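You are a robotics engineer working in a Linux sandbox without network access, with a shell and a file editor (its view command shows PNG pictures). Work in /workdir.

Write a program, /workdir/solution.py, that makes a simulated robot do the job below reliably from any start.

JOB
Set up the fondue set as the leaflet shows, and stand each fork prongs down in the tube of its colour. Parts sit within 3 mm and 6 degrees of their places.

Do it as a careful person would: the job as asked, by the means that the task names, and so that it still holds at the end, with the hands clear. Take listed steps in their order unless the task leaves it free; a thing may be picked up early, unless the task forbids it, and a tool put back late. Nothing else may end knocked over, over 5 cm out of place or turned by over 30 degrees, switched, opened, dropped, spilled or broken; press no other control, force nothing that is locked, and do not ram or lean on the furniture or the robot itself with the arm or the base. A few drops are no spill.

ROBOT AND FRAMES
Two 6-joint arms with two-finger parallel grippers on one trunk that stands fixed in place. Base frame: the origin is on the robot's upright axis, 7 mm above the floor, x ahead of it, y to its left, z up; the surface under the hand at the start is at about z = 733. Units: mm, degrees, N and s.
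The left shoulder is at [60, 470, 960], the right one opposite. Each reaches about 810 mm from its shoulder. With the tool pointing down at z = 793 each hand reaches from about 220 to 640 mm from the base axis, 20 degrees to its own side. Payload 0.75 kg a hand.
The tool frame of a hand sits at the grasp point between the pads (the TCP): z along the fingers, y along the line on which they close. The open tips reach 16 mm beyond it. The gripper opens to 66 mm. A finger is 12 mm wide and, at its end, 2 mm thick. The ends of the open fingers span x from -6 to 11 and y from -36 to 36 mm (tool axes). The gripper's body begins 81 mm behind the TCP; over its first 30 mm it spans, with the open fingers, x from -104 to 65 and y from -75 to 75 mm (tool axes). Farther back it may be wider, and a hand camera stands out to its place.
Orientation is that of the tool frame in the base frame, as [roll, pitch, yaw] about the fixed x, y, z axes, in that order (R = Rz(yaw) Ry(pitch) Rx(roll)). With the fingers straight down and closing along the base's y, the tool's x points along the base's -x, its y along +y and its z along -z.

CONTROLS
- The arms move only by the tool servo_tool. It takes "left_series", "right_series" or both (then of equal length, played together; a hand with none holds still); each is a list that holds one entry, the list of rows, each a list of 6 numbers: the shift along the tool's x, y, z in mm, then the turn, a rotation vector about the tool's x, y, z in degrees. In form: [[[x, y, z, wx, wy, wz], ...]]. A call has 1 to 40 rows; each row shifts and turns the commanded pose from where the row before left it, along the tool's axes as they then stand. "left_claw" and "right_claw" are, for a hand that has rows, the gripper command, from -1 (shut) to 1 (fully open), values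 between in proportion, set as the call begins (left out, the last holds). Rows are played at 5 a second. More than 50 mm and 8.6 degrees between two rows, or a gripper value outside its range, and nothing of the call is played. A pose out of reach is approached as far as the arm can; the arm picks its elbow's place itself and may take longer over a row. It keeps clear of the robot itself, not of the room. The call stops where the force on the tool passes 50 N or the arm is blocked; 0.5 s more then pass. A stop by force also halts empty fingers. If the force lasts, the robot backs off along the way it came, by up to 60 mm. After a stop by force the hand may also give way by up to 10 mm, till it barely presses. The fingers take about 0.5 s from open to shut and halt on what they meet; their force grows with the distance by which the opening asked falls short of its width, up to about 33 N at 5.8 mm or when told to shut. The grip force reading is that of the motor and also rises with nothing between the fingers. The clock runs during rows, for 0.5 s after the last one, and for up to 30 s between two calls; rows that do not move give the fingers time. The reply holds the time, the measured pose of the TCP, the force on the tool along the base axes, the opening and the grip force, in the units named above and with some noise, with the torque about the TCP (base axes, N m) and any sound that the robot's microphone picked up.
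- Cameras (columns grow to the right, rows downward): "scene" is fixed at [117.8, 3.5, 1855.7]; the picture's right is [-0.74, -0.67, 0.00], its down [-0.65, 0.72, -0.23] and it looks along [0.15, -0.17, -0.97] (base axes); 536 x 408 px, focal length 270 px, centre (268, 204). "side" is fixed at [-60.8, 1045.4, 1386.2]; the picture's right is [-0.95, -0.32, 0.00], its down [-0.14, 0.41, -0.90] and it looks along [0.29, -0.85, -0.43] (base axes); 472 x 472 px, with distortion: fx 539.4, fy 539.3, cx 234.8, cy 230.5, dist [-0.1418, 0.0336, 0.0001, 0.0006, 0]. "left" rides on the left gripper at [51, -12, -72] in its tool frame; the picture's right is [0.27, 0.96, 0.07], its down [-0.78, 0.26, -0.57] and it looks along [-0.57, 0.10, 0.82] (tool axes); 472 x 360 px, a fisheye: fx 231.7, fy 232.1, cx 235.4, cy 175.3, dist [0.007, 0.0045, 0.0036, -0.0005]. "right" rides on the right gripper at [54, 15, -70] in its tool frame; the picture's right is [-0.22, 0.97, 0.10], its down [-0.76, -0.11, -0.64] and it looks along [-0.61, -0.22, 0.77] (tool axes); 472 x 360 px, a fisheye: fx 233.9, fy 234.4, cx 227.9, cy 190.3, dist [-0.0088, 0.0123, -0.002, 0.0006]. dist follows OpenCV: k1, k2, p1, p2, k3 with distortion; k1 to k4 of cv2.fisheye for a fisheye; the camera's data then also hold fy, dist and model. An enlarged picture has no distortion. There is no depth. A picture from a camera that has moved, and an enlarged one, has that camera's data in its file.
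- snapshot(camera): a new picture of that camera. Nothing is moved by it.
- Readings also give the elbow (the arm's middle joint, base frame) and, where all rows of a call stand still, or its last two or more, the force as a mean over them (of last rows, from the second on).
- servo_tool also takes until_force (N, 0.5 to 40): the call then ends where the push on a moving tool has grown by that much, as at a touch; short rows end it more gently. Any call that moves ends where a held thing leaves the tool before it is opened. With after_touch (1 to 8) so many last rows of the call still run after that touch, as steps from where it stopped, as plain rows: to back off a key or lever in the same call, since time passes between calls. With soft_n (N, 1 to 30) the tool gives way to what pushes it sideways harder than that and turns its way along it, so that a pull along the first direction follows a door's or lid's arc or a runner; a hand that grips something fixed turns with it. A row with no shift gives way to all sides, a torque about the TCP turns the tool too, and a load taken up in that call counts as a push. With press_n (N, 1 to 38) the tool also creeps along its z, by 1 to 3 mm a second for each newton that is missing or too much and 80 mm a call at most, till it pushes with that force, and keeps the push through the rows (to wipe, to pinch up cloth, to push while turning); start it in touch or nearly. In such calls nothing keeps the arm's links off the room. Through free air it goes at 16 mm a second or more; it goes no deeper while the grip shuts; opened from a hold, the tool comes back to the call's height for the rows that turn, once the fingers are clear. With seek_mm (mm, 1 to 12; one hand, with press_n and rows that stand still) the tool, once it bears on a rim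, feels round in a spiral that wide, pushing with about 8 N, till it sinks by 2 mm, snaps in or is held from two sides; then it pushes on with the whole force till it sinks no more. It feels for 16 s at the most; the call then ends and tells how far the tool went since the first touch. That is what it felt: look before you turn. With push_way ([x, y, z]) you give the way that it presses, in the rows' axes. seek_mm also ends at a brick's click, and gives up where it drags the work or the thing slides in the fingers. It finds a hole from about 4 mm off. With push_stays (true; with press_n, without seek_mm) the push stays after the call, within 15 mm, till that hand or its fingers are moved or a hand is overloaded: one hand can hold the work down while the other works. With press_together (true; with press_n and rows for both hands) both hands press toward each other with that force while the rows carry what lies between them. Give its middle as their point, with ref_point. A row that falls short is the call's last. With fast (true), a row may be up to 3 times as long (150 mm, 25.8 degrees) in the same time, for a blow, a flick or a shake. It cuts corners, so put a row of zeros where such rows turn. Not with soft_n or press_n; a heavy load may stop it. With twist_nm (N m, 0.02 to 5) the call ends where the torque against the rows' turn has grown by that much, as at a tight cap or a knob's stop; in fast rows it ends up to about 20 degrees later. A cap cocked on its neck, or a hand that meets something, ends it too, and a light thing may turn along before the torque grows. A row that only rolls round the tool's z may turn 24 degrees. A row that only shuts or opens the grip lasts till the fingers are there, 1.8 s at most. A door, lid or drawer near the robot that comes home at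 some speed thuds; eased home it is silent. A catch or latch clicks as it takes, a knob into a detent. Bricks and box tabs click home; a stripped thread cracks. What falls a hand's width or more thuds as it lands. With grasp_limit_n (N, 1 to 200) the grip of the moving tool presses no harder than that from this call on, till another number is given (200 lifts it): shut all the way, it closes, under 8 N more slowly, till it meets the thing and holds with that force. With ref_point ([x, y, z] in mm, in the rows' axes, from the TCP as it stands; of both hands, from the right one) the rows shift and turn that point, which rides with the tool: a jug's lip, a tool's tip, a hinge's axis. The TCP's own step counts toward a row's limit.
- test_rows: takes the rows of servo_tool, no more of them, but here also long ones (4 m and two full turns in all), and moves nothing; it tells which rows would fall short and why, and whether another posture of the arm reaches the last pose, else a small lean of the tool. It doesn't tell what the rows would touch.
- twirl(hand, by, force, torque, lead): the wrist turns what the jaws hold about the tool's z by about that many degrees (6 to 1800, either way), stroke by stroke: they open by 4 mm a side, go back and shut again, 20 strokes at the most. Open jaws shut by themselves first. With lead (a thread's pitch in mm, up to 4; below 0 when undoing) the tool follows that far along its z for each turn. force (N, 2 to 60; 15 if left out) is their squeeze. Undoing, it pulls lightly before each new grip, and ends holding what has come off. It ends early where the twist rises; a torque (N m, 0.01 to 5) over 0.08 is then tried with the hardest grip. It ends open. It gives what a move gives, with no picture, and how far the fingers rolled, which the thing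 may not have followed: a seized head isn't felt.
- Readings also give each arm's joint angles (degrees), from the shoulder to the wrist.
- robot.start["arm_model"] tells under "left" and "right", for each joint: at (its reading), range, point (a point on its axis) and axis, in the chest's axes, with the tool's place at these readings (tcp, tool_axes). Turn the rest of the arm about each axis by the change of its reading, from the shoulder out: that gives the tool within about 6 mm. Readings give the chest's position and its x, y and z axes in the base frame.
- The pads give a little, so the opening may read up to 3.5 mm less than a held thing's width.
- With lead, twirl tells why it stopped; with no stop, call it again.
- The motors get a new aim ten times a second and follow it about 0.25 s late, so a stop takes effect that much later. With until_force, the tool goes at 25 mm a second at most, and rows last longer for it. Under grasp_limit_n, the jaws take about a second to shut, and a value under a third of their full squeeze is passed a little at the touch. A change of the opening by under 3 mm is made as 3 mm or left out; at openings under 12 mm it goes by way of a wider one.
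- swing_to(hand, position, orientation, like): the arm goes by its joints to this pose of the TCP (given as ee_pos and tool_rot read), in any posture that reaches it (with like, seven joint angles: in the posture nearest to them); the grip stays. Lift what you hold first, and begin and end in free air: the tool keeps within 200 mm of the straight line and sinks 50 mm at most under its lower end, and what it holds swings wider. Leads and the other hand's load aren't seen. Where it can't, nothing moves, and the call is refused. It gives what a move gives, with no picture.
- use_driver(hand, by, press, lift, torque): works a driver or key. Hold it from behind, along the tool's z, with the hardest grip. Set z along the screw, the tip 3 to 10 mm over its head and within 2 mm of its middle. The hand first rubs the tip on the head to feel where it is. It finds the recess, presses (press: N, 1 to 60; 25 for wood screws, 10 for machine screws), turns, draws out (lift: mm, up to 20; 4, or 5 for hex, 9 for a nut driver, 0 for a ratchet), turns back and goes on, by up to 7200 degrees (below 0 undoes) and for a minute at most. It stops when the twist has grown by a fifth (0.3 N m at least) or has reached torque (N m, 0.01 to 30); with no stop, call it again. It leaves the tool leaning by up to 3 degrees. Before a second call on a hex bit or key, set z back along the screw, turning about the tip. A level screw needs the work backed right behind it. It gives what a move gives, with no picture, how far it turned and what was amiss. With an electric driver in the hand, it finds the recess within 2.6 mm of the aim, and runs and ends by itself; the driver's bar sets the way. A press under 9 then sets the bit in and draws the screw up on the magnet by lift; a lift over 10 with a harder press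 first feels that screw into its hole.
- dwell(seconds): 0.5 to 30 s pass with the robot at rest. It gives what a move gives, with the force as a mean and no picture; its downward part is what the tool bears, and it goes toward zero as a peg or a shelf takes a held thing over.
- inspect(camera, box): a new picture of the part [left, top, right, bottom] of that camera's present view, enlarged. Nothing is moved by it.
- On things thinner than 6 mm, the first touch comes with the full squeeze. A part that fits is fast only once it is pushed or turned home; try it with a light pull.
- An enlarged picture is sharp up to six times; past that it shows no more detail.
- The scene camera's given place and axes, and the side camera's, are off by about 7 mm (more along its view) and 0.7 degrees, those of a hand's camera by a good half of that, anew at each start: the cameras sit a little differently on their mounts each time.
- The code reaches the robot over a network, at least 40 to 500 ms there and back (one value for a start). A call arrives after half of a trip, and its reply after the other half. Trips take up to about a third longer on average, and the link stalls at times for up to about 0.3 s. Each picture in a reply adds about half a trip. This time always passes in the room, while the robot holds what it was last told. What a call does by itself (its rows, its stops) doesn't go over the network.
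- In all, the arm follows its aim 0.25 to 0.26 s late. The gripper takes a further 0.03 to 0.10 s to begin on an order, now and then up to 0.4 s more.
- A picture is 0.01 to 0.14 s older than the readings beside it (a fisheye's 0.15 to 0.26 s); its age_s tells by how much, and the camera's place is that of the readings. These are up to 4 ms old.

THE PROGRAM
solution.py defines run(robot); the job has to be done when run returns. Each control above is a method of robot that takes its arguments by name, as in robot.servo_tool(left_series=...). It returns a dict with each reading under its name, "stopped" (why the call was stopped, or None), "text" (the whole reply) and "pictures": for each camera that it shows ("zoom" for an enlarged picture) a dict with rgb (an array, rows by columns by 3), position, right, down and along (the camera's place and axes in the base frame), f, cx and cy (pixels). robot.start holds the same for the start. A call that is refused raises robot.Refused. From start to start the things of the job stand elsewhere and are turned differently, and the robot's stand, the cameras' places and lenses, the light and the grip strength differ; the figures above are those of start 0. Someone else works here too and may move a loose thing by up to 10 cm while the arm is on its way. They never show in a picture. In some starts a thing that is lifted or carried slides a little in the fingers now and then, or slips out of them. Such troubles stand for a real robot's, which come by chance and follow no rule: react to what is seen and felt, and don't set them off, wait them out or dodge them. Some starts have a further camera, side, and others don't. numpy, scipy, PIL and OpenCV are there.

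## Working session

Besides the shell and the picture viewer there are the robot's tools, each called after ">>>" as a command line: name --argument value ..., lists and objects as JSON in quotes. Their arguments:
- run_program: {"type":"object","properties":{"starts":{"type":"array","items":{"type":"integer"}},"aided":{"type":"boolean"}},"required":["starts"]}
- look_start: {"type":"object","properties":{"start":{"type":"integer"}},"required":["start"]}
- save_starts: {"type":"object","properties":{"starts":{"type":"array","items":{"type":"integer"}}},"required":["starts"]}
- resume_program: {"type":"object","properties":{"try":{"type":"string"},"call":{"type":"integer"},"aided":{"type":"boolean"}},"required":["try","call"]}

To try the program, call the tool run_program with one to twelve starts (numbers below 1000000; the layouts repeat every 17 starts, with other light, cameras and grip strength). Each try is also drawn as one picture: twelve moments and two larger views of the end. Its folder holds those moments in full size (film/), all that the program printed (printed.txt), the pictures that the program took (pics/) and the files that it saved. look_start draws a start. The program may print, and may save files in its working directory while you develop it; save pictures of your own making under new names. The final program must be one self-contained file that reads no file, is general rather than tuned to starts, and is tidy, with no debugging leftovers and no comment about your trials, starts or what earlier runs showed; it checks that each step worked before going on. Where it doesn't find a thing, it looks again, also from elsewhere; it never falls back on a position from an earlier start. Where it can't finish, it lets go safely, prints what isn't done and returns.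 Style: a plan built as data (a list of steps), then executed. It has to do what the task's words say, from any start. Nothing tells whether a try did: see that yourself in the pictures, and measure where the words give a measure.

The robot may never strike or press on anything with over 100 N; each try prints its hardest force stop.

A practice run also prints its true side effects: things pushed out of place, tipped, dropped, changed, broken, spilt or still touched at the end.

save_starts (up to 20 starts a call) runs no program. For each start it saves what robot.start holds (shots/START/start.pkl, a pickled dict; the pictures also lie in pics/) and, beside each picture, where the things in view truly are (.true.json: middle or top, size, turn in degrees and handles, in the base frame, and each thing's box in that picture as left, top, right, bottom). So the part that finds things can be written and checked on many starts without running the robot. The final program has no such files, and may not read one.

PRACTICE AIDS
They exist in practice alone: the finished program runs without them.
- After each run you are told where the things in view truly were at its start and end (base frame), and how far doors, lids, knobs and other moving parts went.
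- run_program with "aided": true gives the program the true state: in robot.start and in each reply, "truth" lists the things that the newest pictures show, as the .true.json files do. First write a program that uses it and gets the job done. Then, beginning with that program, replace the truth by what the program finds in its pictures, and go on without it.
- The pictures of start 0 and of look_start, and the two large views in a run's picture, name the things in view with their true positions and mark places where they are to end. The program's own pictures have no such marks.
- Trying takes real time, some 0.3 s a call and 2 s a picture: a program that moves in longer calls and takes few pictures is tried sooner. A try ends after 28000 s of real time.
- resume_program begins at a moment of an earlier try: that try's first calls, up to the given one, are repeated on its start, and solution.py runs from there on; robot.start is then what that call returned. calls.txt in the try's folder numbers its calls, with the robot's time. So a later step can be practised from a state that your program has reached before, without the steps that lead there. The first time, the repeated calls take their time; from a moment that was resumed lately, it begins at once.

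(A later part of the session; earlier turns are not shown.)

```bash
cd /workdir && wc -l src/*.py && cat src/g_arm.py
```

```text
   121 src/a_geo.py
   184 src/b_shape.py
   153 src/c_parts.py
   249 src/d_view.py
   101 src/e_belief.py
    96 src/f_top.py
   351 src/g_arm.py
   243 src/h_world.py
   271 src/i_plan.py
   439 src/j_work.py
    73 src/k_main.py
  2281 total


# ---------------------------------------------------------------------------
# The arms: kinematics, the shape of a hand, and moves that allow for soft joints
# ---------------------------------------------------------------------------

UPPER_ARM, UPPER_BEND, FOREARM, WRIST = 305.8, 11.27, 300.0, 199.7
JOINT_AXES = (2, 1, 1, 2, 1, 2)
JOINT_LIMITS = np.array([[-130, -65, 28, -160, 12, -166], [130, 67, 160, 160, 118, 166]])
JOINT_COMFORT = np.array([[-70, -35, 55, -70, 35, -115], [70, 52, 135, 70, 95, 115]])
TOLERANCES = np.array([0.5, 0.5, 0.8, 0.45, 0.45, 0.45])    # of a fine move, along and round the base axes

# By how many degrees the joints trail their commands.
DROOP = np.array([0, -0.11, 0, 0, 0, 0])
FRICTION = np.array([0.2, 0.54, 0.22, 0.1, 0.15, 0.15])
SAG = np.array([0, 0.145, 0.073, 0.55, 0.3, 0])             # for each N m of the arm's own weight
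COMPLIANCE = np.array([0.7, 0.68, 0.5, 2.0, 0.6, 9.2])      # for each N m of a load


def chain(q):
    """The frames of the six joints and of the tool, from the shoulder."""
    links = (turn(2, q[0]), turn(1, q[1] + UPPER_BEND), shift(z=UPPER_ARM) @ turn(1, q[2] - UPPER_BEND),
             shift(z=FOREARM) @ turn(2, q[3]), turn(1, q[4]), turn(2, q[5]), shift(z=WRIST))
    return np.array(list(itertools.accumulate(links, np.matmul)))


def solve(tools):
    """Joint angles for tool poses given from the shoulder; out of reach, the elbow is straight."""
    wrist = tools[..., :3, 3] - WRIST * tools[..., :3, 2]
    heading, out = np.arctan2(wrist[..., 1], wrist[..., 0]), np.hypot(wrist[..., 0], wrist[..., 1])
    cosine = np.clip(((wrist ** 2).sum(-1) - UPPER_ARM ** 2 - FOREARM ** 2) / (2 * UPPER_ARM * FOREARM), -1, 1)
    elbow = np.arccos(cosine)
    lean = np.arctan2(out, wrist[..., 2]) - np.arctan2(FOREARM * np.sin(elbow), UPPER_ARM + FOREARM * cosine)
    ahead = np.stack([np.cos(heading), np.sin(heading), 0 * heading], -1)
    c, s = np.cos(lean + elbow)[..., None], np.sin(lean + elbow)[..., None]
    m = np.stack([c * ahead - s * UP, np.cross(UP, ahead), s * ahead + c * UP], -2) @ tools[..., :3, :3]
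    q = [heading, lean, elbow, np.arctan2(m[..., 1, 2], m[..., 0, 2]), np.arccos(np.clip(m[..., 2, 2], -1, 1)),
         np.arctan2(m[..., 2, 1], -m[..., 2, 0])]
    return np.degrees(np.stack(q, -1)) + [0, -UPPER_BEND, UPPER_BEND, 0, 0, 0]


def strain(q, slack=0.0):
    """Zero in easy postures, 4 for each joint at its limit, and infinite beyond that and the slack."""
    over = np.maximum((q[..., None, :] - JOINT_COMFORT) / (JOINT_LIMITS - JOINT_COMFORT), 0).max(-2)
    allowed = ((q >= JOINT_LIMITS[0] - slack) & (q <= JOINT_LIMITS[1] + slack)).all(-1)
    return np.where(allowed, 4 * (over ** 2).sum(-1), np.inf)


def burden(q, mass):
    """Zero until the arm stretches so far that its shoulder has hardly the strength to lift it and its load."""
    upper, fore, roll, pitch = np.radians([q[..., 1] + UPPER_BEND, q[..., 1] + q[..., 2], q[..., 3], q[..., 4]])
    elbow = UPPER_ARM * np.sin(upper)
    wrist = elbow + FOREARM * np.sin(fore)
    outward = np.sin(fore) * np.cos(pitch) + np.cos(fore) * np.sin(pitch) * np.cos(roll)
    torque = 0.00981 * (0.96 * elbow + 1.56 * wrist + 90 * outward + mass * (wrist + WRIST * outward + 30))
    return 1.6 * np.maximum(torque - 10.7, 0) ** 4


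def torques(frames, point, mass, joints=6):
    """The torques with which the first joints bear a mass at a point."""
    levers = (np.cross(point - frames[:6, :3, 3], UP) * frames[range(6), :3, JOINT_AXES]).sum(1)
    return 0.00981 * mass * levers * (np.arange(6) < joints)


HAND_BODY = (Wedge((-76, -22, 35, -75, 75), (-101, -22, 35, -75, 75)),
             Wedge((-101, -36, 30, -30, 30), (-150, -32, 30, -30, 30)),
             Wedge((-81, -110, -36, -28, 28), (-140, -110, -36, -28, 28)),
             Wedge((-62, 35, 68, -30, 30), (-105, 35, 72, -30, 30)))
ARM_RADIUS = 45.0
HAND = Shape(*HAND_BODY, Round(HERE, -WRIST - 30, -150, ARM_RADIUS))
LINK = Shape(Round(HERE, -FOREARM - 40, 0, ARM_RADIUS))
MOUNT = Shape(Block((-300, -640, 700), (180, 640, 831)), *[Round(shift(60, y), 831, 1000, 80) for y in (-470, 470)])


def finger_wedges(opening, tip, root, edges=()):
    """The two fingers between a section at their tip and one further back."""
    return [Wedge(*[(z, x0, x1, sign * (opening / 2 + y0), sign * (opening / 2 + y1))
                    for z, x0, x1, y0, y1 in (tip, root)], edges) for sign in (-1, 1)]


def seen_fingers(opening):
    """The fingers' ends as the camera on the same hand sees their edges."""
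    return Shape(*finger_wedges(opening, (14.94, -1.24, 8.81, -0.16, 1.48), (-30, -18, 17.5, 4.54, 21.6),
                                ((0, 4), (1, 5), (2, 6), (0, 1))))


@functools.lru_cache(None)
def whole_fingers(opening):
    middle = (-30, -18, 21, 3.5, 21.6)
    return Shape(*finger_wedges(opening, (FINGER_TIP, -2.7, 8.7, 0, 1.8), middle),
                 *finger_wedges(opening, middle, (-76, -25, 30, 4, 25)))


@functools.lru_cache(None)
def hand_points(opening):
    """Points on a hand, each with the room that it should be given."""
    solids = whole_fingers(opening).solids
    points = np.vstack([solid.surface(7 if solid in solids[:2] else 17) for solid in solids + HAND_BODY])
    return points, np.clip(0.15 * (FINGER_TIP - 8 - points[:, 2]), 0, 6)


class Trouble(Exception):
    """A step didn't go as planned."""


class NoWay(Trouble):
    """An arm can't get somewhere, and hasn't moved."""


class Friction:
    """For each joint, a filter of the middle and the half width of its lag, beyond what the model gives."""

    def __init__(self):
        self.mean, self.covariance = np.zeros((6, 2)), np.tile(np.diag([0.15, 0.1]) ** 2, (6, 1, 1))

    def loosen(self, middle, width):
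        self.covariance[:, 0, 0] += np.square(middle)
        self.covariance[:, 1, 1] += np.square(width)

    def lag(self, slack):
        return self.mean[:, 0] + slack * self.mean[:, 1]

    def spill(self, slack):
        return self.covariance[:, 0] + slack[:, None] * self.covariance[:, 1]

    def variance(self, slack):
        return (self.spill(slack) * np.c_[np.ones(6), slack]).sum(1)

    def learn(self, slack, miss, noise):
        spill = self.spill(slack)
        gain = spill * ((np.abs(slack) > 0.9) / (self.variance(slack) + noise ** 2))[:, None]
        self.mean += gain * miss[:, None]
        self.covariance -= gain[:, :, None] * spill[:, None]


class Arm:
    """One arm. As a frame, it is the tool's pose by the joint readings and their believed offsets."""

    def __init__(self, robot, belief, side):
        self.robot, self.belief, self.side = robot, belief, side
        self.sign = 1 if side == "left" else -1
        self.shoulder = shift(60, 470 * self.sign, 960)
        self.base = Frame(belief, None, self.shoulder, loose((8, 8, 2.5, 0.15, 0.15, 0.15)))
        self.offsets = belief.allot(6)
        belief.fade(self.offsets, np.diag([1.2, 0.5, 0.5, 3, 3, 3.5]) ** 2)
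        self.wobble = loose((0.25, 0.25, 0.25, 0.08, 0.08, 0.08))
        self.hand = Frame(belief, self, HERE, self.wobble)
        self.joints, self.opening, self.claw, self.held, self.mass = np.zeros(6), WIDEST, WIDEST, None, 0.0
        self.note(robot.start)
        self.lens = robot.start["pictures"][side]
        mount = inverse(self.shoulder @ chain(self.joints)[-1]) @ camera_pose(self.lens)
        self.camera = Frame(belief, self.hand, mount, loose((3, 3, 5, 0.5, 0.5, 0.5)))
        self.command, self.slack, self.friction = self.joints.copy(), np.zeros(6), Friction()
        self.parked, self.settled = False, True
        self.haste = 1.0            # the share of its full speed at which it travels
        self.source = None          # the frame in which, and the pose at which, it took up what it holds
        self.ceiling = -np.inf      # the height from which the hand came straight down to where it is

    def note(self, reply):
        """Takes the readings out of a reply."""
        rotation = Rotation.from_euler("xyz", reply[self.side + "_tool_rot"], degrees=True).as_matrix()
        self.note_tool(pose(reply[self.side + "_ee_pos"], rotation))
        self.opening = reply[self.side + "_opening"]

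    def note_tool(self, tool):
        joints = solve(inverse(self.shoulder) @ tool)
        self.belief.fade(self.hand.index, self.wobble, math.exp(-norm(joints - self.joints) / 20))
        self.joints = joints

    def frames(self):
        return self.base.pose @ chain(self.joints + self.belief.mean[self.offsets])

    @property
    def pose(self):
        return self.frames()[-1]

    @property
    def empty(self):
        """Whether the fingers have shut on nothing."""
        return self.opening < 1.2

    @property
    def pace(self):
        """The millimetres that it travels in a row."""
        return 36 * self.haste / (1 + 0.3 * bool(self.held) + 5 * self.mass)

    def slopes(self):
        slopes = self.base.slopes()
        slopes[:, self.offsets] = np.transpose([adjoint(f)[:, 3 + k] for f, k in zip(self.frames(), JOINT_AXES)])
        return slopes

    def joints_for(self, tools):
        """The readings at which the hand truly has these poses."""
        return solve(inverse(self.base.pose) @ tools @ inverse(self.hand.local)) - self.belief.mean[self.offsets]

    def tool_at(self, joints):
        return self.base.pose @ chain(joints + self.belief.mean[self.offsets])[-1] @ self.hand.local

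    def links_at(self, tools):
        """Points along the middle of the forearm and the wrist, for these poses of the hand."""
        heading, lean = np.radians(self.joints_for(tools)[..., :2] + [0, UPPER_BEND]).T
        elbows = self.shoulder[:3, 3] + UPPER_ARM * np.c_[np.sin(lean) * np.cos(heading),
                                                          np.sin(lean) * np.sin(heading), np.cos(lean)]
        wrists = tools[:, :3, 3] - WRIST * tools[:, :3, 2]
        return np.concatenate([np.linspace(elbows, wrists, 10, axis=1), (wrists + 35 * tools[:, :3, 2])[:, None]], 1)

    def body(self):
        """The fingers, the hand and the forearm, as shapes with their poses."""
        return [(whole_fingers(round(self.opening)), self.hand.pose), (HAND, self.hand.pose), (LINK, self.frames()[3])]

    def claim(self):
        """The room that the other arm leaves to this one: with a load, it may still go up or down."""
        heights = (-90, -45, 0, 45) if self.held else (0,)
        return [(shape, shift(z=z) @ place) for shape, place in self.body() for z in heights]

    def fisheye(self, points):
        """The pixels of the hand's camera at which points of the base frame show."""
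        seen = apply(inverse(self.camera.pose), points)
        angle = np.arctan2(np.hypot(seen[:, 0], seen[:, 1]), seen[:, 2])
        return unit(seen[:, :2]) * angle[:, None] * self.lens["f"] + [self.lens["cx"], self.lens["cy"]]

    def faces(self, points):
        """Which points, given in the tool's frame, lie in the field of the hand's camera."""
        pixels, size = self.fisheye(apply(self.hand.pose, points)), self.lens["rgb"].shape[1::-1]
        return ((pixels > 50) & (pixels < np.subtract(size, 50))).all(1)

    def lag(self, q, slack):
        """How far the command stands ahead of joints that are pushed forward (slack 1), back (-1) or not at all."""
        frames = chain(q)
        elbow, wrist, tool = frames[2, :3, 3], frames[4, :3, 3], frames[-1]
        own = (torques(frames, elbow / 2, 0.8, 2) + torques(frames, (elbow + wrist) / 2, 1.1, 3)
               + torques(frames, wrist + 90 * tool[:3, 2], 1.0))
        load = torques(frames, apply(tool @ self.held.local, self.held.shape.middle), self.mass) if self.held else 0
        friction = FRICTION + 0.07 * abs(own) + 0.3 * COMPLIANCE * abs(load)
        return DROOP + SAG * own + COMPLIANCE * load + slack * friction + self.friction.lag(slack)

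    def load(self, mass):
        """Tells the arm what it bears from now on."""
        before, self.mass = self.lag(self.joints, self.slack), mass
        change = self.lag(self.joints, self.slack) - before
        self.friction.loosen(0.4 * change, 0.1 * change)

    def swing(self, tool):
        """Goes by the joints to a pose as the readings give it."""
        q = solve(inverse(self.shoulder) @ tool)
        like = np.insert(q * [-self.sign, 1, 1, -self.sign, 1, -self.sign], 2, 0)
        angles = Rotation.from_matrix(tool[:3, :3]).as_euler("xyz", degrees=True)
        reply = self.robot.swing_to(hand=self.side, position=tool[:3, 3].tolist(), orientation=angles.tolist(),
                                    like=like.tolist())
        self.command, self.slack, self.friction, self.settled = q, np.sign(q - self.joints), Friction(), False
        self.note(reply)

    def play(self, commands, **options):
        """Sends joint commands as rows; a long step between two of them is split."""
        tools = [chain(self.command)[-1]]
        for before, after in zip([self.command, *commands], commands):
            distance, angle = gap(tools[-1], chain(after)[-1])
            count = int(max(distance / 45, angle / 7.5)) + 1
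            tools += [chain(q)[-1] for q in np.linspace(before, after, count + 1)[1:]]
        rows = [unstep(inverse(a) @ b).tolist() for a, b in zip(tools, tools[1:])]
        options[self.side + "_claw"], self.settled = 2 * self.claw / WIDEST - 1, False
        for first in range(0, len(rows), 40):
            reply = self.robot.servo_tool(**{self.side + "_series": [rows[first:first + 40]]}, **options)
            self.note(reply)
            if reply["stopped"]:
                self.command, self.slack = self.joints + self.lag(self.joints, np.zeros(6)), np.zeros(6)
                self.friction.loosen(0.5, 0)
                self.haste = 0.7
                raise Trouble(f"the {self.side} arm was stopped ({reply['stopped']})")
        self.command = commands[-1]
        if self.held and self.empty:
            raise Trouble(f"the {self.held.name} has left the {self.side} hand")

    def follow(self, path, free=True):
        """Moves through joint readings, one for each row; in free air, this teaches the joints' friction."""
        slacks = np.clip(np.diff([self.joints, *path], axis=0) / 0.02, -1, 1)
        commands = [q + self.lag(q, slack) for q, slack in zip(path, slacks)]
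        if np.abs(slacks[0] - self.slack)[:3].max() > 0.6:
            commands.insert(0, self.joints + self.lag(self.joints, 0.8 * slacks[0]))
        far = 1 - math.exp(-norm(path[-1] - self.joints) / 30)
        self.friction.loosen(0.04 + 0.1 * far, 0.01 + 0.03 * far)
        self.parked = False
        self.play(commands)
        self.slack = slacks[-1]
        if free:
            self.friction.learn(self.slack, self.command - self.joints - self.lag(self.joints, self.slack),
                                0.12 + 0.15 * far)

    def straight(self, tool, pace=12.0):
        """Moves the hand straight to a pose, by about so many millimetres a row."""
        start = self.hand.pose
        distance, angle = gap(start, tool)
        shares = eased(int(max(distance / pace, angle / 3)) + 1)
        path = self.joints_for(np.array([blend(start, tool, share) for share in shares]))
        if np.isinf(strain(path, 7)).any():
            raise Trouble(f"the {self.side} arm can't go straight there")
        self.follow(path)

    def creep(self, tool, point, prices, free):
        """A short move that brings a point of the hand to its place. The three large joints never stop
        just where they should, so each one moves only if that is worth its price."""
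        wanted, spot = self.joints_for(tool) - self.joints, apply(self.hand.pose, point)
        effects = np.transpose([np.r_[np.radians(np.cross(f[:3, k], spot - f[:3, 3])), f[:3, k]]
                                for f, k in zip(self.frames(), JOINT_AXES)]) / TOLERANCES[:, None]
        options, lifting = [], 25 * (self.mass * burden(self.joints, self.mass) > 1.3)
        for moving in itertools.product((False, True), repeat=3):
            used, change = np.array([*moving, True, True, True]), np.zeros(6)
            change[used] = np.linalg.lstsq(effects[:, used], effects @ wanted, rcond=None)[0]
            price = np.dot(moving, prices) + lifting * (change[1] < 0)
            options.append((norm(effects @ (change - wanted)) ** 2 + price, moving, change))
        change = min(options, key=lambda option: option[:2])[2]
        self.follow(self.joints + eased(int(gap(self.hand.pose, tool)[0] / 3) + 1)[:, None] * change, free)

    def offset(self, tool, point):
        """How far a point of the hand is from where it would be at this pose."""
        return apply(self.hand.pose, point) - apply(tool, point)

    def hover(self, tool, point, height, tolerance, rounds=8, free=True):
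        """Comes to rest at a height over a pose, within the tolerance sideways."""
        for prices in np.outer(1.3 ** np.arange(rounds), (1.8, 1.0, 3.0)):
            off = self.offset(tool, point)
            way = off[2] - height
            if norm(off[:2]) < tolerance and abs(way) < 1.5 and gap(self.hand.pose, tool)[1] < 0.6 + 0.6 * tolerance:
                break
            short = way if abs(way) < 1.2 else 0.15 * way * (way > 10)
            self.creep(shift(z=height + short) @ tool, point, prices, free)

    def sink(self, tool, point, floor=0.0):
        """Goes down to a height over a pose, or until it bears lightly on something; returns the height."""
        height, stalls, stride = self.offset(tool, point)[2], 0, 4.5
        while height > floor + 0.9 and stalls < 2:
            aim = max(height - stride, floor) - 2.5 * stalls
            self.creep(shift(z=aim) @ tool, point, (9, 0, 18), False)
            before, height = height, self.offset(tool, point)[2]
            if before - height < 0.3 * (before - aim):
                stalls += 1
            else:
                stalls, stride = 0, min(stride + 1.5, 10)
        return height

    def grip(self, opening, rows=3, **options):
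        self.claw = float(np.clip(opening, 0, WIDEST))
        self.play([self.command] * rows, **options)


def eased(count):
    """Shares of a way, one for each row, that begin and end gently."""
    if count < 3:
        return np.arange(1, count + 1) / count
    speeds = np.minimum(np.minimum(np.arange(count + 2), np.arange(count + 2)[::-1]) + 0.6, 2.6)
    return np.cumsum(speeds) / speeds.sum()
```

```bash
cd /workdir && cat src/j_work.py
```

```text
# ---------------------------------------------------------------------------
# Skills: calibrating, finding, picking, placing and recovering
# ---------------------------------------------------------------------------

# Where a part is offered in turn until it goes in: along and across the hand, in units of the step's play.
OFFERS = ((0, 0), (0, 0), (1, 0), (-1, 0), (0, 1), (0, -1), (2, 0), (-2, 0), (0, 2), (0, -2), (3, 0), (-3, 0))
# The parts of the table at which a hand's camera looks for a thing that doesn't show from above.
LOOKOUTS = ((420, -200), (420, 150), (400, -480), (400, 400), (620, -300), (620, 100))


@dataclass(eq=False)
class Step:
    """One part and its place on the slab."""
    text: str
    parts: list             # any loose one of these serves
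    place: np.ndarray
    depth: float            # how far the part sinks into, or over, what takes it
    stage: int = 0          # the steps of one stage may come in any order
    guides: tuple = ()      # the steps whose parts take this one
    after: tuple = ()       # other steps that have to be done first
    play: float = 1.0       # by how many millimetres an offer is moved after one that failed
    allowed: tuple = (3.0, 6.0)     # how far off, and how far turned, it may seem; more if its place holds it captive
    part: Thing = None      # the part that is in the place
    tries: int = 0
    done: bool = False

    def error(self):
        """How far the part is from its place, as a share of what is allowed."""
        off, kind = inverse(self.place) @ self.part.local, self.part.kind
        yaw = wrap(yaw_of(off), kind.period) if kind.period and not kind.slender else 0.0
        distance = math.hypot(*off[:2, 3], max(off[2, 3], 0.3 * -off[2, 3]))
        return max(distance / self.allowed[0], math.hypot(tilt_of(off), yaw) / self.allowed[1])

    def passes(self):
        """Whether the part is well within its limits; with each try, less is asked."""
        return self.error() < min(0.6 + 0.1 * self.tries, 1.0)


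class Worker:
    def __init__(self, robot):
        self.robot, self.world = robot, World(robot)
        self.planner = Planner(self.world)
        self.shunned = []       # the grasps that were tried since a step last went well
        self.slides_left = 4

    # Getting about

    @staticmethod
    def parking(arm):
        return flat(230, 680 * arm.sign, 1080, 50 * arm.sign) @ turn(1, 180)

    def travel(self, arm, tool):
        """Takes a hand to a pose; the other one gets out of the way unless it holds something."""
        other = self.world.other_arm(arm)
        if not other.held:
            self.park(other)
        path, arm.ceiling = self.planner.route(arm, tool), -np.inf
        arm.follow(path)
        arm.ceiling = tool[2, 3]

    def park(self, *arms):
        """Parks these hands, the highest first."""
        for arm in sorted(arms, key=lambda arm: -arm.hand.pose[2, 3]):
            if not arm.parked:
                arm.ceiling = -np.inf
                arm.follow(self.planner.route(arm, self.parking(arm)))
                arm.parked = True

    def reset(self, arm):
        """Parks a hand that is high above the table in a way that makes its command known again."""
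        arm.swing(self.parking(arm))
        arm.parked = True

    def go_to_see(self, arm, points, distances, seen_from=(), apart=None, along=np.zeros(3)):
        views = self.planner.viewpoints(arm, points, distances, seen_from, apart, along)
        if len(views):
            self.travel(arm, views[0])
        return len(views) > 0

    # Finding things

    def prepare(self):
        """Finds the things and calibrates the arms; returns the tube of each colour."""
        world = self.world
        for arm in world.arms:
            self.reset(arm)
        world.survey()
        self.locate([world.slab])
        for arm in world.arms:
            self.calibrate(arm)
        shot = self.look_over()
        self.locate([world.slab])
        self.planner.mark_ground()
        return world.tube_colours(shot)

    def calibrate(self, arm):
        """Learns how the camera sits from the fingers, and the errors of the joints from views of the slab."""
        world, seen_from, misses = self.world, [], 0
        while len(seen_from) < 3 + misses:
            points = apply(world.slab.pose, SLAB.points)
            if not self.go_to_see(arm, points[::20], (170, 230, 300), seen_from, world.slab):
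                break
            if not seen_from:
                self.find_mount(arm)
                arm.grip(WIDEST)
            seen_from.append(arm.joints)
            shot = world.shots(arm, points, 1)[0]
            fit = world.measure(shot, world.slab, news=False)
            if fit.score > SEEN + max(0.06 - 0.03 * misses, 0):
                world.absorb(shot, world.slab, fit)
            elif (misses := misses + 1) > 3 or not world.still_there(world.slab):
                raise Trouble("the slab isn't where it was")

    def find_mount(self, arm):
        """Fits the fingers at three openings, and takes the fit that agrees best with the other two."""
        world, found = self.world, []
        for opening in (30, 42, 54):
            arm.grip(opening, 5)
            ends = [(x, y * (opening / 2 + 6), z) for x, z in ((-8, 0), (10, FINGER_TIP + 12)) for y in (-1, 1)]
            shot = world.shots(arm, apply(arm.hand.pose, ends), 1)[0]
            sighting = Sighting(shot.image, seen_fingers(arm.opening))
            found.append((shot, sighting.fit(shot.back @ arm.hand.pose, world.belief.doubt(arm.hand, arm.camera), 16)))
        shot, fit = min(found, key=lambda entry: sum(gap(entry[1].at, other.at)[0] for _, other in found))
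        if not fit.good:
            raise Trouble(f"the {arm.side} camera doesn't show the fingers")
        world.absorb(shot, arm.hand, fit)

    def locate(self, parts):
        """One of these that is loose and whose place is known; if there is none, the hands' cameras search."""
        world, parts = self.world, [part for part in parts if not part.seated]
        for x, y in LOOKOUTS:
            if any(part.located for part in parts):
                break
            arm = next(arm for arm in world.arms if arm.sign * y > 0)
            area = apply(world.table.pose, [(x + dx, y + dy, 0) for dx in (-60, 60) for dy in (-60, 60)])
            if self.go_to_see(arm, area, (260, 330)):
                world.search(world.top_shot_by(arm), parts)
        found = [part for part in parts if part.located]
        if not found:
            raise Trouble(f"the {parts[0].name} is nowhere to be seen")
        return found[0]

    @staticmethod
    def near(thing, point, reach=110):
        points = apply(thing.pose, thing.kind.points)
        return points[np.linalg.norm(points - point, axis=1) < reach]

    # Picking

    def look_at_loose(self, arm, thing, tool):
        """Measures a thing that is about to be gripped; if it doesn't show, it may lie higher, lower or askew."""
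        world = self.world
        holders = [(world.block, world.nudge(world.block))] if thing.parent is world.block else []
        askew = loose((3, 3, 8, 6, 6, 0), upright_at(thing.pose, thing.shape.middle))
        for jolt in (world.nudge(thing), world.nudge(thing) + askew):
            if world.look(arm, self.near(thing, tool[:3, 3]), holders + [(thing, jolt)])[thing].good:
                return
        thing.missed.append(thing.middle)
        raise Trouble(f"the {thing.name} isn't where it was")

    def seize(self, thing, move):
        """Brings the fingers round a thing and shuts them."""
        arm, grasp = move.arm, move.grasp

        def tool():
            return thing.pose @ move.spin @ grasp.at

        arm.claw = grasp.opening
        self.travel(arm, shift(z=HOVER) @ tool())
        self.look_at_loose(arm, thing, tool())
        arm.hover(tool(), TIPS, 13, 1.5)
        self.look_at_loose(arm, thing, tool())
        arm.hover(tool(), TIPS, 4, 1.2)
        if arm.sink(tool(), TIPS) > 3.2:
            raise Trouble(f"the fingers don't get down to the {thing.name}")
        arm.grip(0)
        if arm.empty or not -4.5 < arm.opening - grasp.width < 3:
            arm.grip(grasp.opening)
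            thing.missed.append(thing.middle)
            raise Trouble(f"the fingers didn't close on the {thing.name}")

    def draw_in_slab(self):
        """Slides the slab nearer if it has been pushed out of the arms' reach."""
        world, slab = self.world, self.locate([self.world.slab])
        while self.slides_left and (move := self.planner.slab_move()):
            self.slides_left -= 1
            self.seize(slab, move)
            arm, start = move.arm, move.arm.hand.pose
            with contextlib.suppress(Trouble):
                arm.straight(move.spot @ inverse(slab.pose) @ start, 3)
                arm.follow([arm.joints], free=False)
            arm.grip(move.grasp.opening)
            slab.put(world.table, shift(*arm.offset(start, TIPS)[:2]) @ slab.local, loose((5, 5, 0.2, 0.1, 0.1, 6)))
            self.recover()
            self.look_over()
            self.locate([slab])

    def pick(self, thing, move):
        arm = move.arm
        self.seize(thing, move)
        self.take(arm, thing, move)
        arm.straight(shift(z=HOVER) @ arm.hand.pose, 0.3 * arm.pace)
        self.look_in_hand(arm)

    def take(self, arm, thing, move):
        """From now on the thing rides in the hand. The pads have centred it, and may have turned a thin wall."""
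        local, spin = inverse(arm.hand.pose) @ thing.pose @ move.spin, adjoint(inverse(move.spin))
        doubt = spin @ self.world.belief.doubt(thing, arm.hand) @ spin.T
        doubt += loose((0.4, 0.6, 0.4, 1, 0.5, 1 if move.grasp.width > 6 else 3.5), move.grasp.at @ shift(z=10))
        local[1, 3] -= (local @ move.grasp.at)[1, 3]
        arm.held, arm.source = thing, (thing.parent, thing.pose)
        thing.put(arm.hand, local, doubt)
        thing.seated, thing.missed = False, []
        arm.load(thing.kind.mass)

    @staticmethod
    def slide(arm):
        """The covariance of a slide in the fingers."""
        return loose((3, 0.4, 3, 3, 5, 1.5), inverse(arm.held.local) @ shift(z=10))

    def look_in_hand(self, arm):
        thing, slide = arm.held, self.slide(arm)
        sinking = loose((0, 0, 12, 0, 0, 0), upright_at(thing.pose, thing.shape.middle))
        for reach, jolt in ((110, slide), (155, 6 * slide), (155, 3 * slide + sinking)):
            if self.world.look(arm, self.near(thing, arm.hand.pose[:3, 3], reach), [(thing, jolt)])[thing].good:
                return
        raise Trouble(f"the {thing.name} doesn't sit in the hand as it should")

    # Placing

    def set_down(self, arm, places, costs=0.0):
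        """Sets the held thing down at the best of these places on the table."""
        thing, place = arm.held, self.planner.place_for(arm, places, 35, costs)
        self.travel(arm, shift(z=35) @ place @ inverse(thing.local))
        fit = self.world.look(arm, self.near(thing, arm.hand.pose[:3, 3], 190), [(thing, self.slide(arm))])[thing]
        tool = place @ inverse(thing.local)
        if fit.good:
            arm.hover(tool, TIPS, 8, 3)
        if arm.sink(tool, TIPS, -1) > 15 and fit.good:
            raise Trouble(f"the {thing.name} doesn't get down to the table")
        self.let_go(arm, place, self.world.table)
        self.world.look(arm, self.near(thing, arm.hand.pose[:3, 3], 190), [(thing, self.world.nudge(thing))])

    def target_of(self, step):
        """The step's place, shifted toward the parts that take it."""
        shifts = [(guide.part.local - guide.place)[:2, 3] for guide in step.guides]
        return self.world.slab.pose @ shift(*np.mean([(0, 0), *shifts], 0)) @ step.place

    def look_at_place(self, arm, step, height):
        """Measures the held part, and then its foot against what takes it, with every camera that is near."""
        world, thing, slide = self.world, arm.held, self.slide(arm)
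        takers, found = [world.slab] + [guide.part for guide in step.guides], set()
        if thing.kind.slender:
            self.look_in_hand(arm)
        reach, around, slide = (50, 30, 0.3 * slide) if thing.kind.slender else (190, 80, slide)
        lookers = [looker for looker in (world.other_arm(arm), arm) if not looker.parked]
        for looker in lookers:
            points = np.vstack([self.near(thing, thing.pose[:3, 3] + max(step.depth - height, 0) * UP, reach),
                                self.near(world.slab, apply(self.target_of(step), step.depth * UP), around)])
            things = [(taker, None if taker in found else world.nudge(taker, 2, 1)) for taker in takers]
            fits = world.look(looker, points, things + [(thing, slide)])
            found |= {seen for seen, fit in fits.items() if fit.good}
        if found.isdisjoint(takers) and not fits[world.slab].hidden:
            raise Trouble("the slab isn't where it was")
        if thing not in found:
            self.look_in_hand(arm)

    def post_spotter(self, arm, place):
        """Brings the other hand to where its camera will see the foot of the held part at this place."""
        world, spotter, outline = self.world, self.world.other_arm(arm), arm.held.kind.points
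        points = apply(place, outline[outline[:, 2] < 65])
        with contextlib.suppress(NoWay):
            if self.go_to_see(spotter, points[some(len(points), 40)], (200, 260, 320), apart=arm.held,
                              along=arm.hand.pose[:3, 1]):
                world.look(spotter, self.near(world.slab, place[:3, 3], 200), [(world.slab, None)], 1)

    @staticmethod
    def entered(thing, target, depth):
        """Whether a part is down in what takes it, and neither caught on its rim nor beside it."""
        rises = apply(thing.pose - target, thing.kind.sole)[:, 2]
        return rises.max() < np.clip(0.7 * depth, 4.5, 10) and norm(apply(thing.pose - target, depth * UP)[:2]) < 7

    def insert(self, arm, step):
        """Brings the held part down into its place and lets go."""
        thing, rise, target = arm.held, step.depth + 25, self.target_of(step)
        spin = inverse(target) @ self.planner.place_for(arm, target @ thing.kind.turns, rise)

        def aim(along=0, across=0):
            tool = self.target_of(step) @ spin @ inverse(thing.local)
            aside = step.play * (across * tool[:3, 1] + along * np.cross(tool[:3, 1], UP))
            return shift(*aside[:2]) @ tool, thing.local[:3, 3]

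        self.travel(arm, shift(z=rise) @ aim()[0])
        self.post_spotter(arm, shift(z=step.depth + 5) @ target @ spin)
        self.look_at_place(arm, step, rise)
        for offer in OFFERS:
            self.planner.place_for(arm, (self.target_of(step) @ spin)[None], rise)
            arm.hover(*aim(), step.depth + 7, 1.5)
            self.look_at_place(arm, step, step.depth + 7)
            arm.hover(*aim(*offer), step.depth + 2.5, 0.7)
            height = arm.sink(*aim(*offer), min(0.15 * step.depth, 3))
            if height < 15:
                self.look_at_place(arm, step, height)
                if self.entered(thing, self.target_of(step) @ spin, step.depth):
                    break
        else:
            raise Trouble(f"the {thing.name} doesn't go into its place")
        for lift, tolerance in zip((2, 3.5, 4.5), step.play * np.array([1.0, 1.3, 1.6])):
            arm.hover(*aim(), lift, 0.7 * tolerance, 5, free=False)
            arm.sink(*aim(), 0.4)
            if thing.kind.level:
                self.look_at_place(arm, step, 0)
            if norm(arm.offset(*aim())[:2]) < tolerance:
                break
        self.let_go(arm, self.target_of(step) @ spin, self.world.slab)

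    def let_go(self, arm, target, onto):
        """Opens the fingers and lifts the hand clear."""
        thing = arm.held
        arm.load(0.0)
        turned = turn(2, yaw_of(thing.pose @ inverse(target))) @ target
        place = pose([*thing.pose[:2, 3], target[2, 3]], turned[:3, :3])
        arm.held = None
        thing.put(onto, inverse(onto.pose) @ place, loose((0, 0, 0.3, 0.3, 0.3, 0), upright_at(place, (0, 0, 0))))
        thing.loosen(self.world.nudge(thing, 1, 1.5))
        arm.grip(min(arm.opening + RELEASE, WIDEST))
        top = apply(place, thing.kind.points)[:, 2].max()
        arm.straight(shift(z=max(HOVER, top + 20 - apply(arm.hand.pose, TIPS)[2])) @ arm.hand.pose, 10)

    def look_at_seated(self, arm, thing, place):
        """Measures a part that was put in its place, from other sides if it doesn't show."""
        world, seen_from = self.world, []
        if thing.kind.slender:
            thing.loosen(loose((1, 1, 0.5, 3, 3, 10), shift(z=25)))
        settling = loose((3, 3, 3, 3, 3, 3 if thing.kind.period else 0))
        while True:
            points = self.near(thing, thing.middle)
            fits = [world.look(looker, points, [(world.slab, None), (thing, settling)])[thing]
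                    for looker in (world.other_arm(arm), arm) if not looker.parked]
            if any(fit.good for fit in fits):
                self.bed(thing, place)
                return
            seen_from.append(arm.joints)
            if len(seen_from) > 2 or not self.go_to_see(arm, points[::5], (110, 160), seen_from, thing):
                thing.lose()
                raise Trouble(f"the {thing.name} didn't stay in its place")

    def bed(self, thing, place):
        """A part that seems to be about as low as its place, or lower, rests on what takes it."""
        if thing.local[2, 3] - place[2, 3] < 1.2:
            at = shift(z=place[2, 3] - thing.local[2, 3]) @ thing.local
            self.world.belief.absorb(thing, self.world.slab, at, np.diag([0, 0, 10, 0, 0, 0]))

    def recheck(self, step):
        """Whether a part that seemed to be out of its place passes when it is seen from near by."""
        thing = step.part
        arm = min(self.world.arms, key=lambda arm: gap(arm.shoulder, thing.pose)[0])
        thing.loosen(self.world.nudge(thing, 1, 1.5))
        if self.go_to_see(arm, self.near(thing, thing.middle)[::5], (110, 160), apart=thing):
            self.look_at_seated(arm, thing, step.place)
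        return step.passes()

    def install(self, step):
        """Carries out one step, by way of the table if no single grasp serves."""
        self.draw_in_slab()
        if step.part and self.recheck(step):
            return
        thing = step.part or self.locate(step.parts)
        for _ in range(3):
            self.park(*self.world.arms)
            move = self.planner.move_for(thing, self.target_of(step), step.depth + 25, self.shunned)
            self.shunned.append(move.grasp)
            self.pick(thing, move)
            if move.spot is None:
                self.insert(move.arm, step)
                self.look_at_seated(move.arm, thing, step.place)
                thing.seated, step.part, self.shunned = True, thing, []
                return
            self.set_down(move.arm, move.spot @ thing.kind.turns)
            self.shunned.pop()
        raise Trouble(f"the {thing.name} doesn't come within reach of its place")

    # Recovering

    def look_over(self):
        self.park(*self.world.arms)
        return self.world.survey()

    @staticmethod
    def back_off(arm):
        """Lifts a hand to the height from which it came down, and notes if it has lost its load."""
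        if arm.held and arm.empty:
            arm.load(0.0)
            arm.held.lose()
            arm.held = None
        rise, arm.ceiling = arm.ceiling - arm.hand.pose[2, 3], -np.inf
        if rise > 5:
            arm.straight(shift(z=rise) @ arm.hand.pose, 10)

    def put_back(self, arm):
        """Sets the held thing down where it was taken, or on free table near there."""
        thing, (support, source) = arm.held, arm.source
        places, costs = self.planner.free_places(thing)
        costs += np.linalg.norm(carried(places, thing.shape.middle[None])[:, 0] - apply(source, thing.shape.middle),
                                axis=1) / 150
        if support is self.world.table:
            places, costs = np.concatenate([places, [source]]), np.append(costs, 0)
        turns = thing.kind.turns
        self.set_down(arm, (places[:, None] @ turns).reshape(-1, 4, 4), np.repeat(costs, len(turns)))

    def recover(self):
        """After a trouble: both hands empty and parked."""
        arms = sorted((arm for arm in self.world.arms if not arm.parked), key=lambda arm: bool(arm.held))
        for arm in arms:
            self.back_off(arm)
        for arm in arms:
            if arm.held:
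                self.put_back(arm)
            self.park(arm)
            self.reset(arm)

    def retreat(self):
        """The last resort: a hand lowers what it holds until it bears on something, lets go, rises and swings away."""
        for arm in self.world.arms:
            start, table = arm.hand.pose, self.world.table.pose[2, 3]
            if arm.held:
                thing = arm.held
                with contextlib.suppress(Trouble):
                    arm.sink(shift(z=table - apply(thing.pose, thing.kind.points)[:, 2].min()) @ start, TIPS)
                arm.load(0.0)
                arm.held = None
                thing.put(self.world.table, inverse(self.world.table.pose) @ thing.pose, loose((5, 5, 5, 5, 5, 5)))
                arm.grip(arm.opening + RELEASE)
            if not arm.parked:
                tools = np.array([shift(z=rise) @ start for rise in np.arange(0, max(table + 300 - start[2, 3], 1), 20)])
                arm.straight(tools[np.isfinite(strain(arm.joints_for(tools), 7)).cumprod().sum() - 1])
                self.reset(arm)
```

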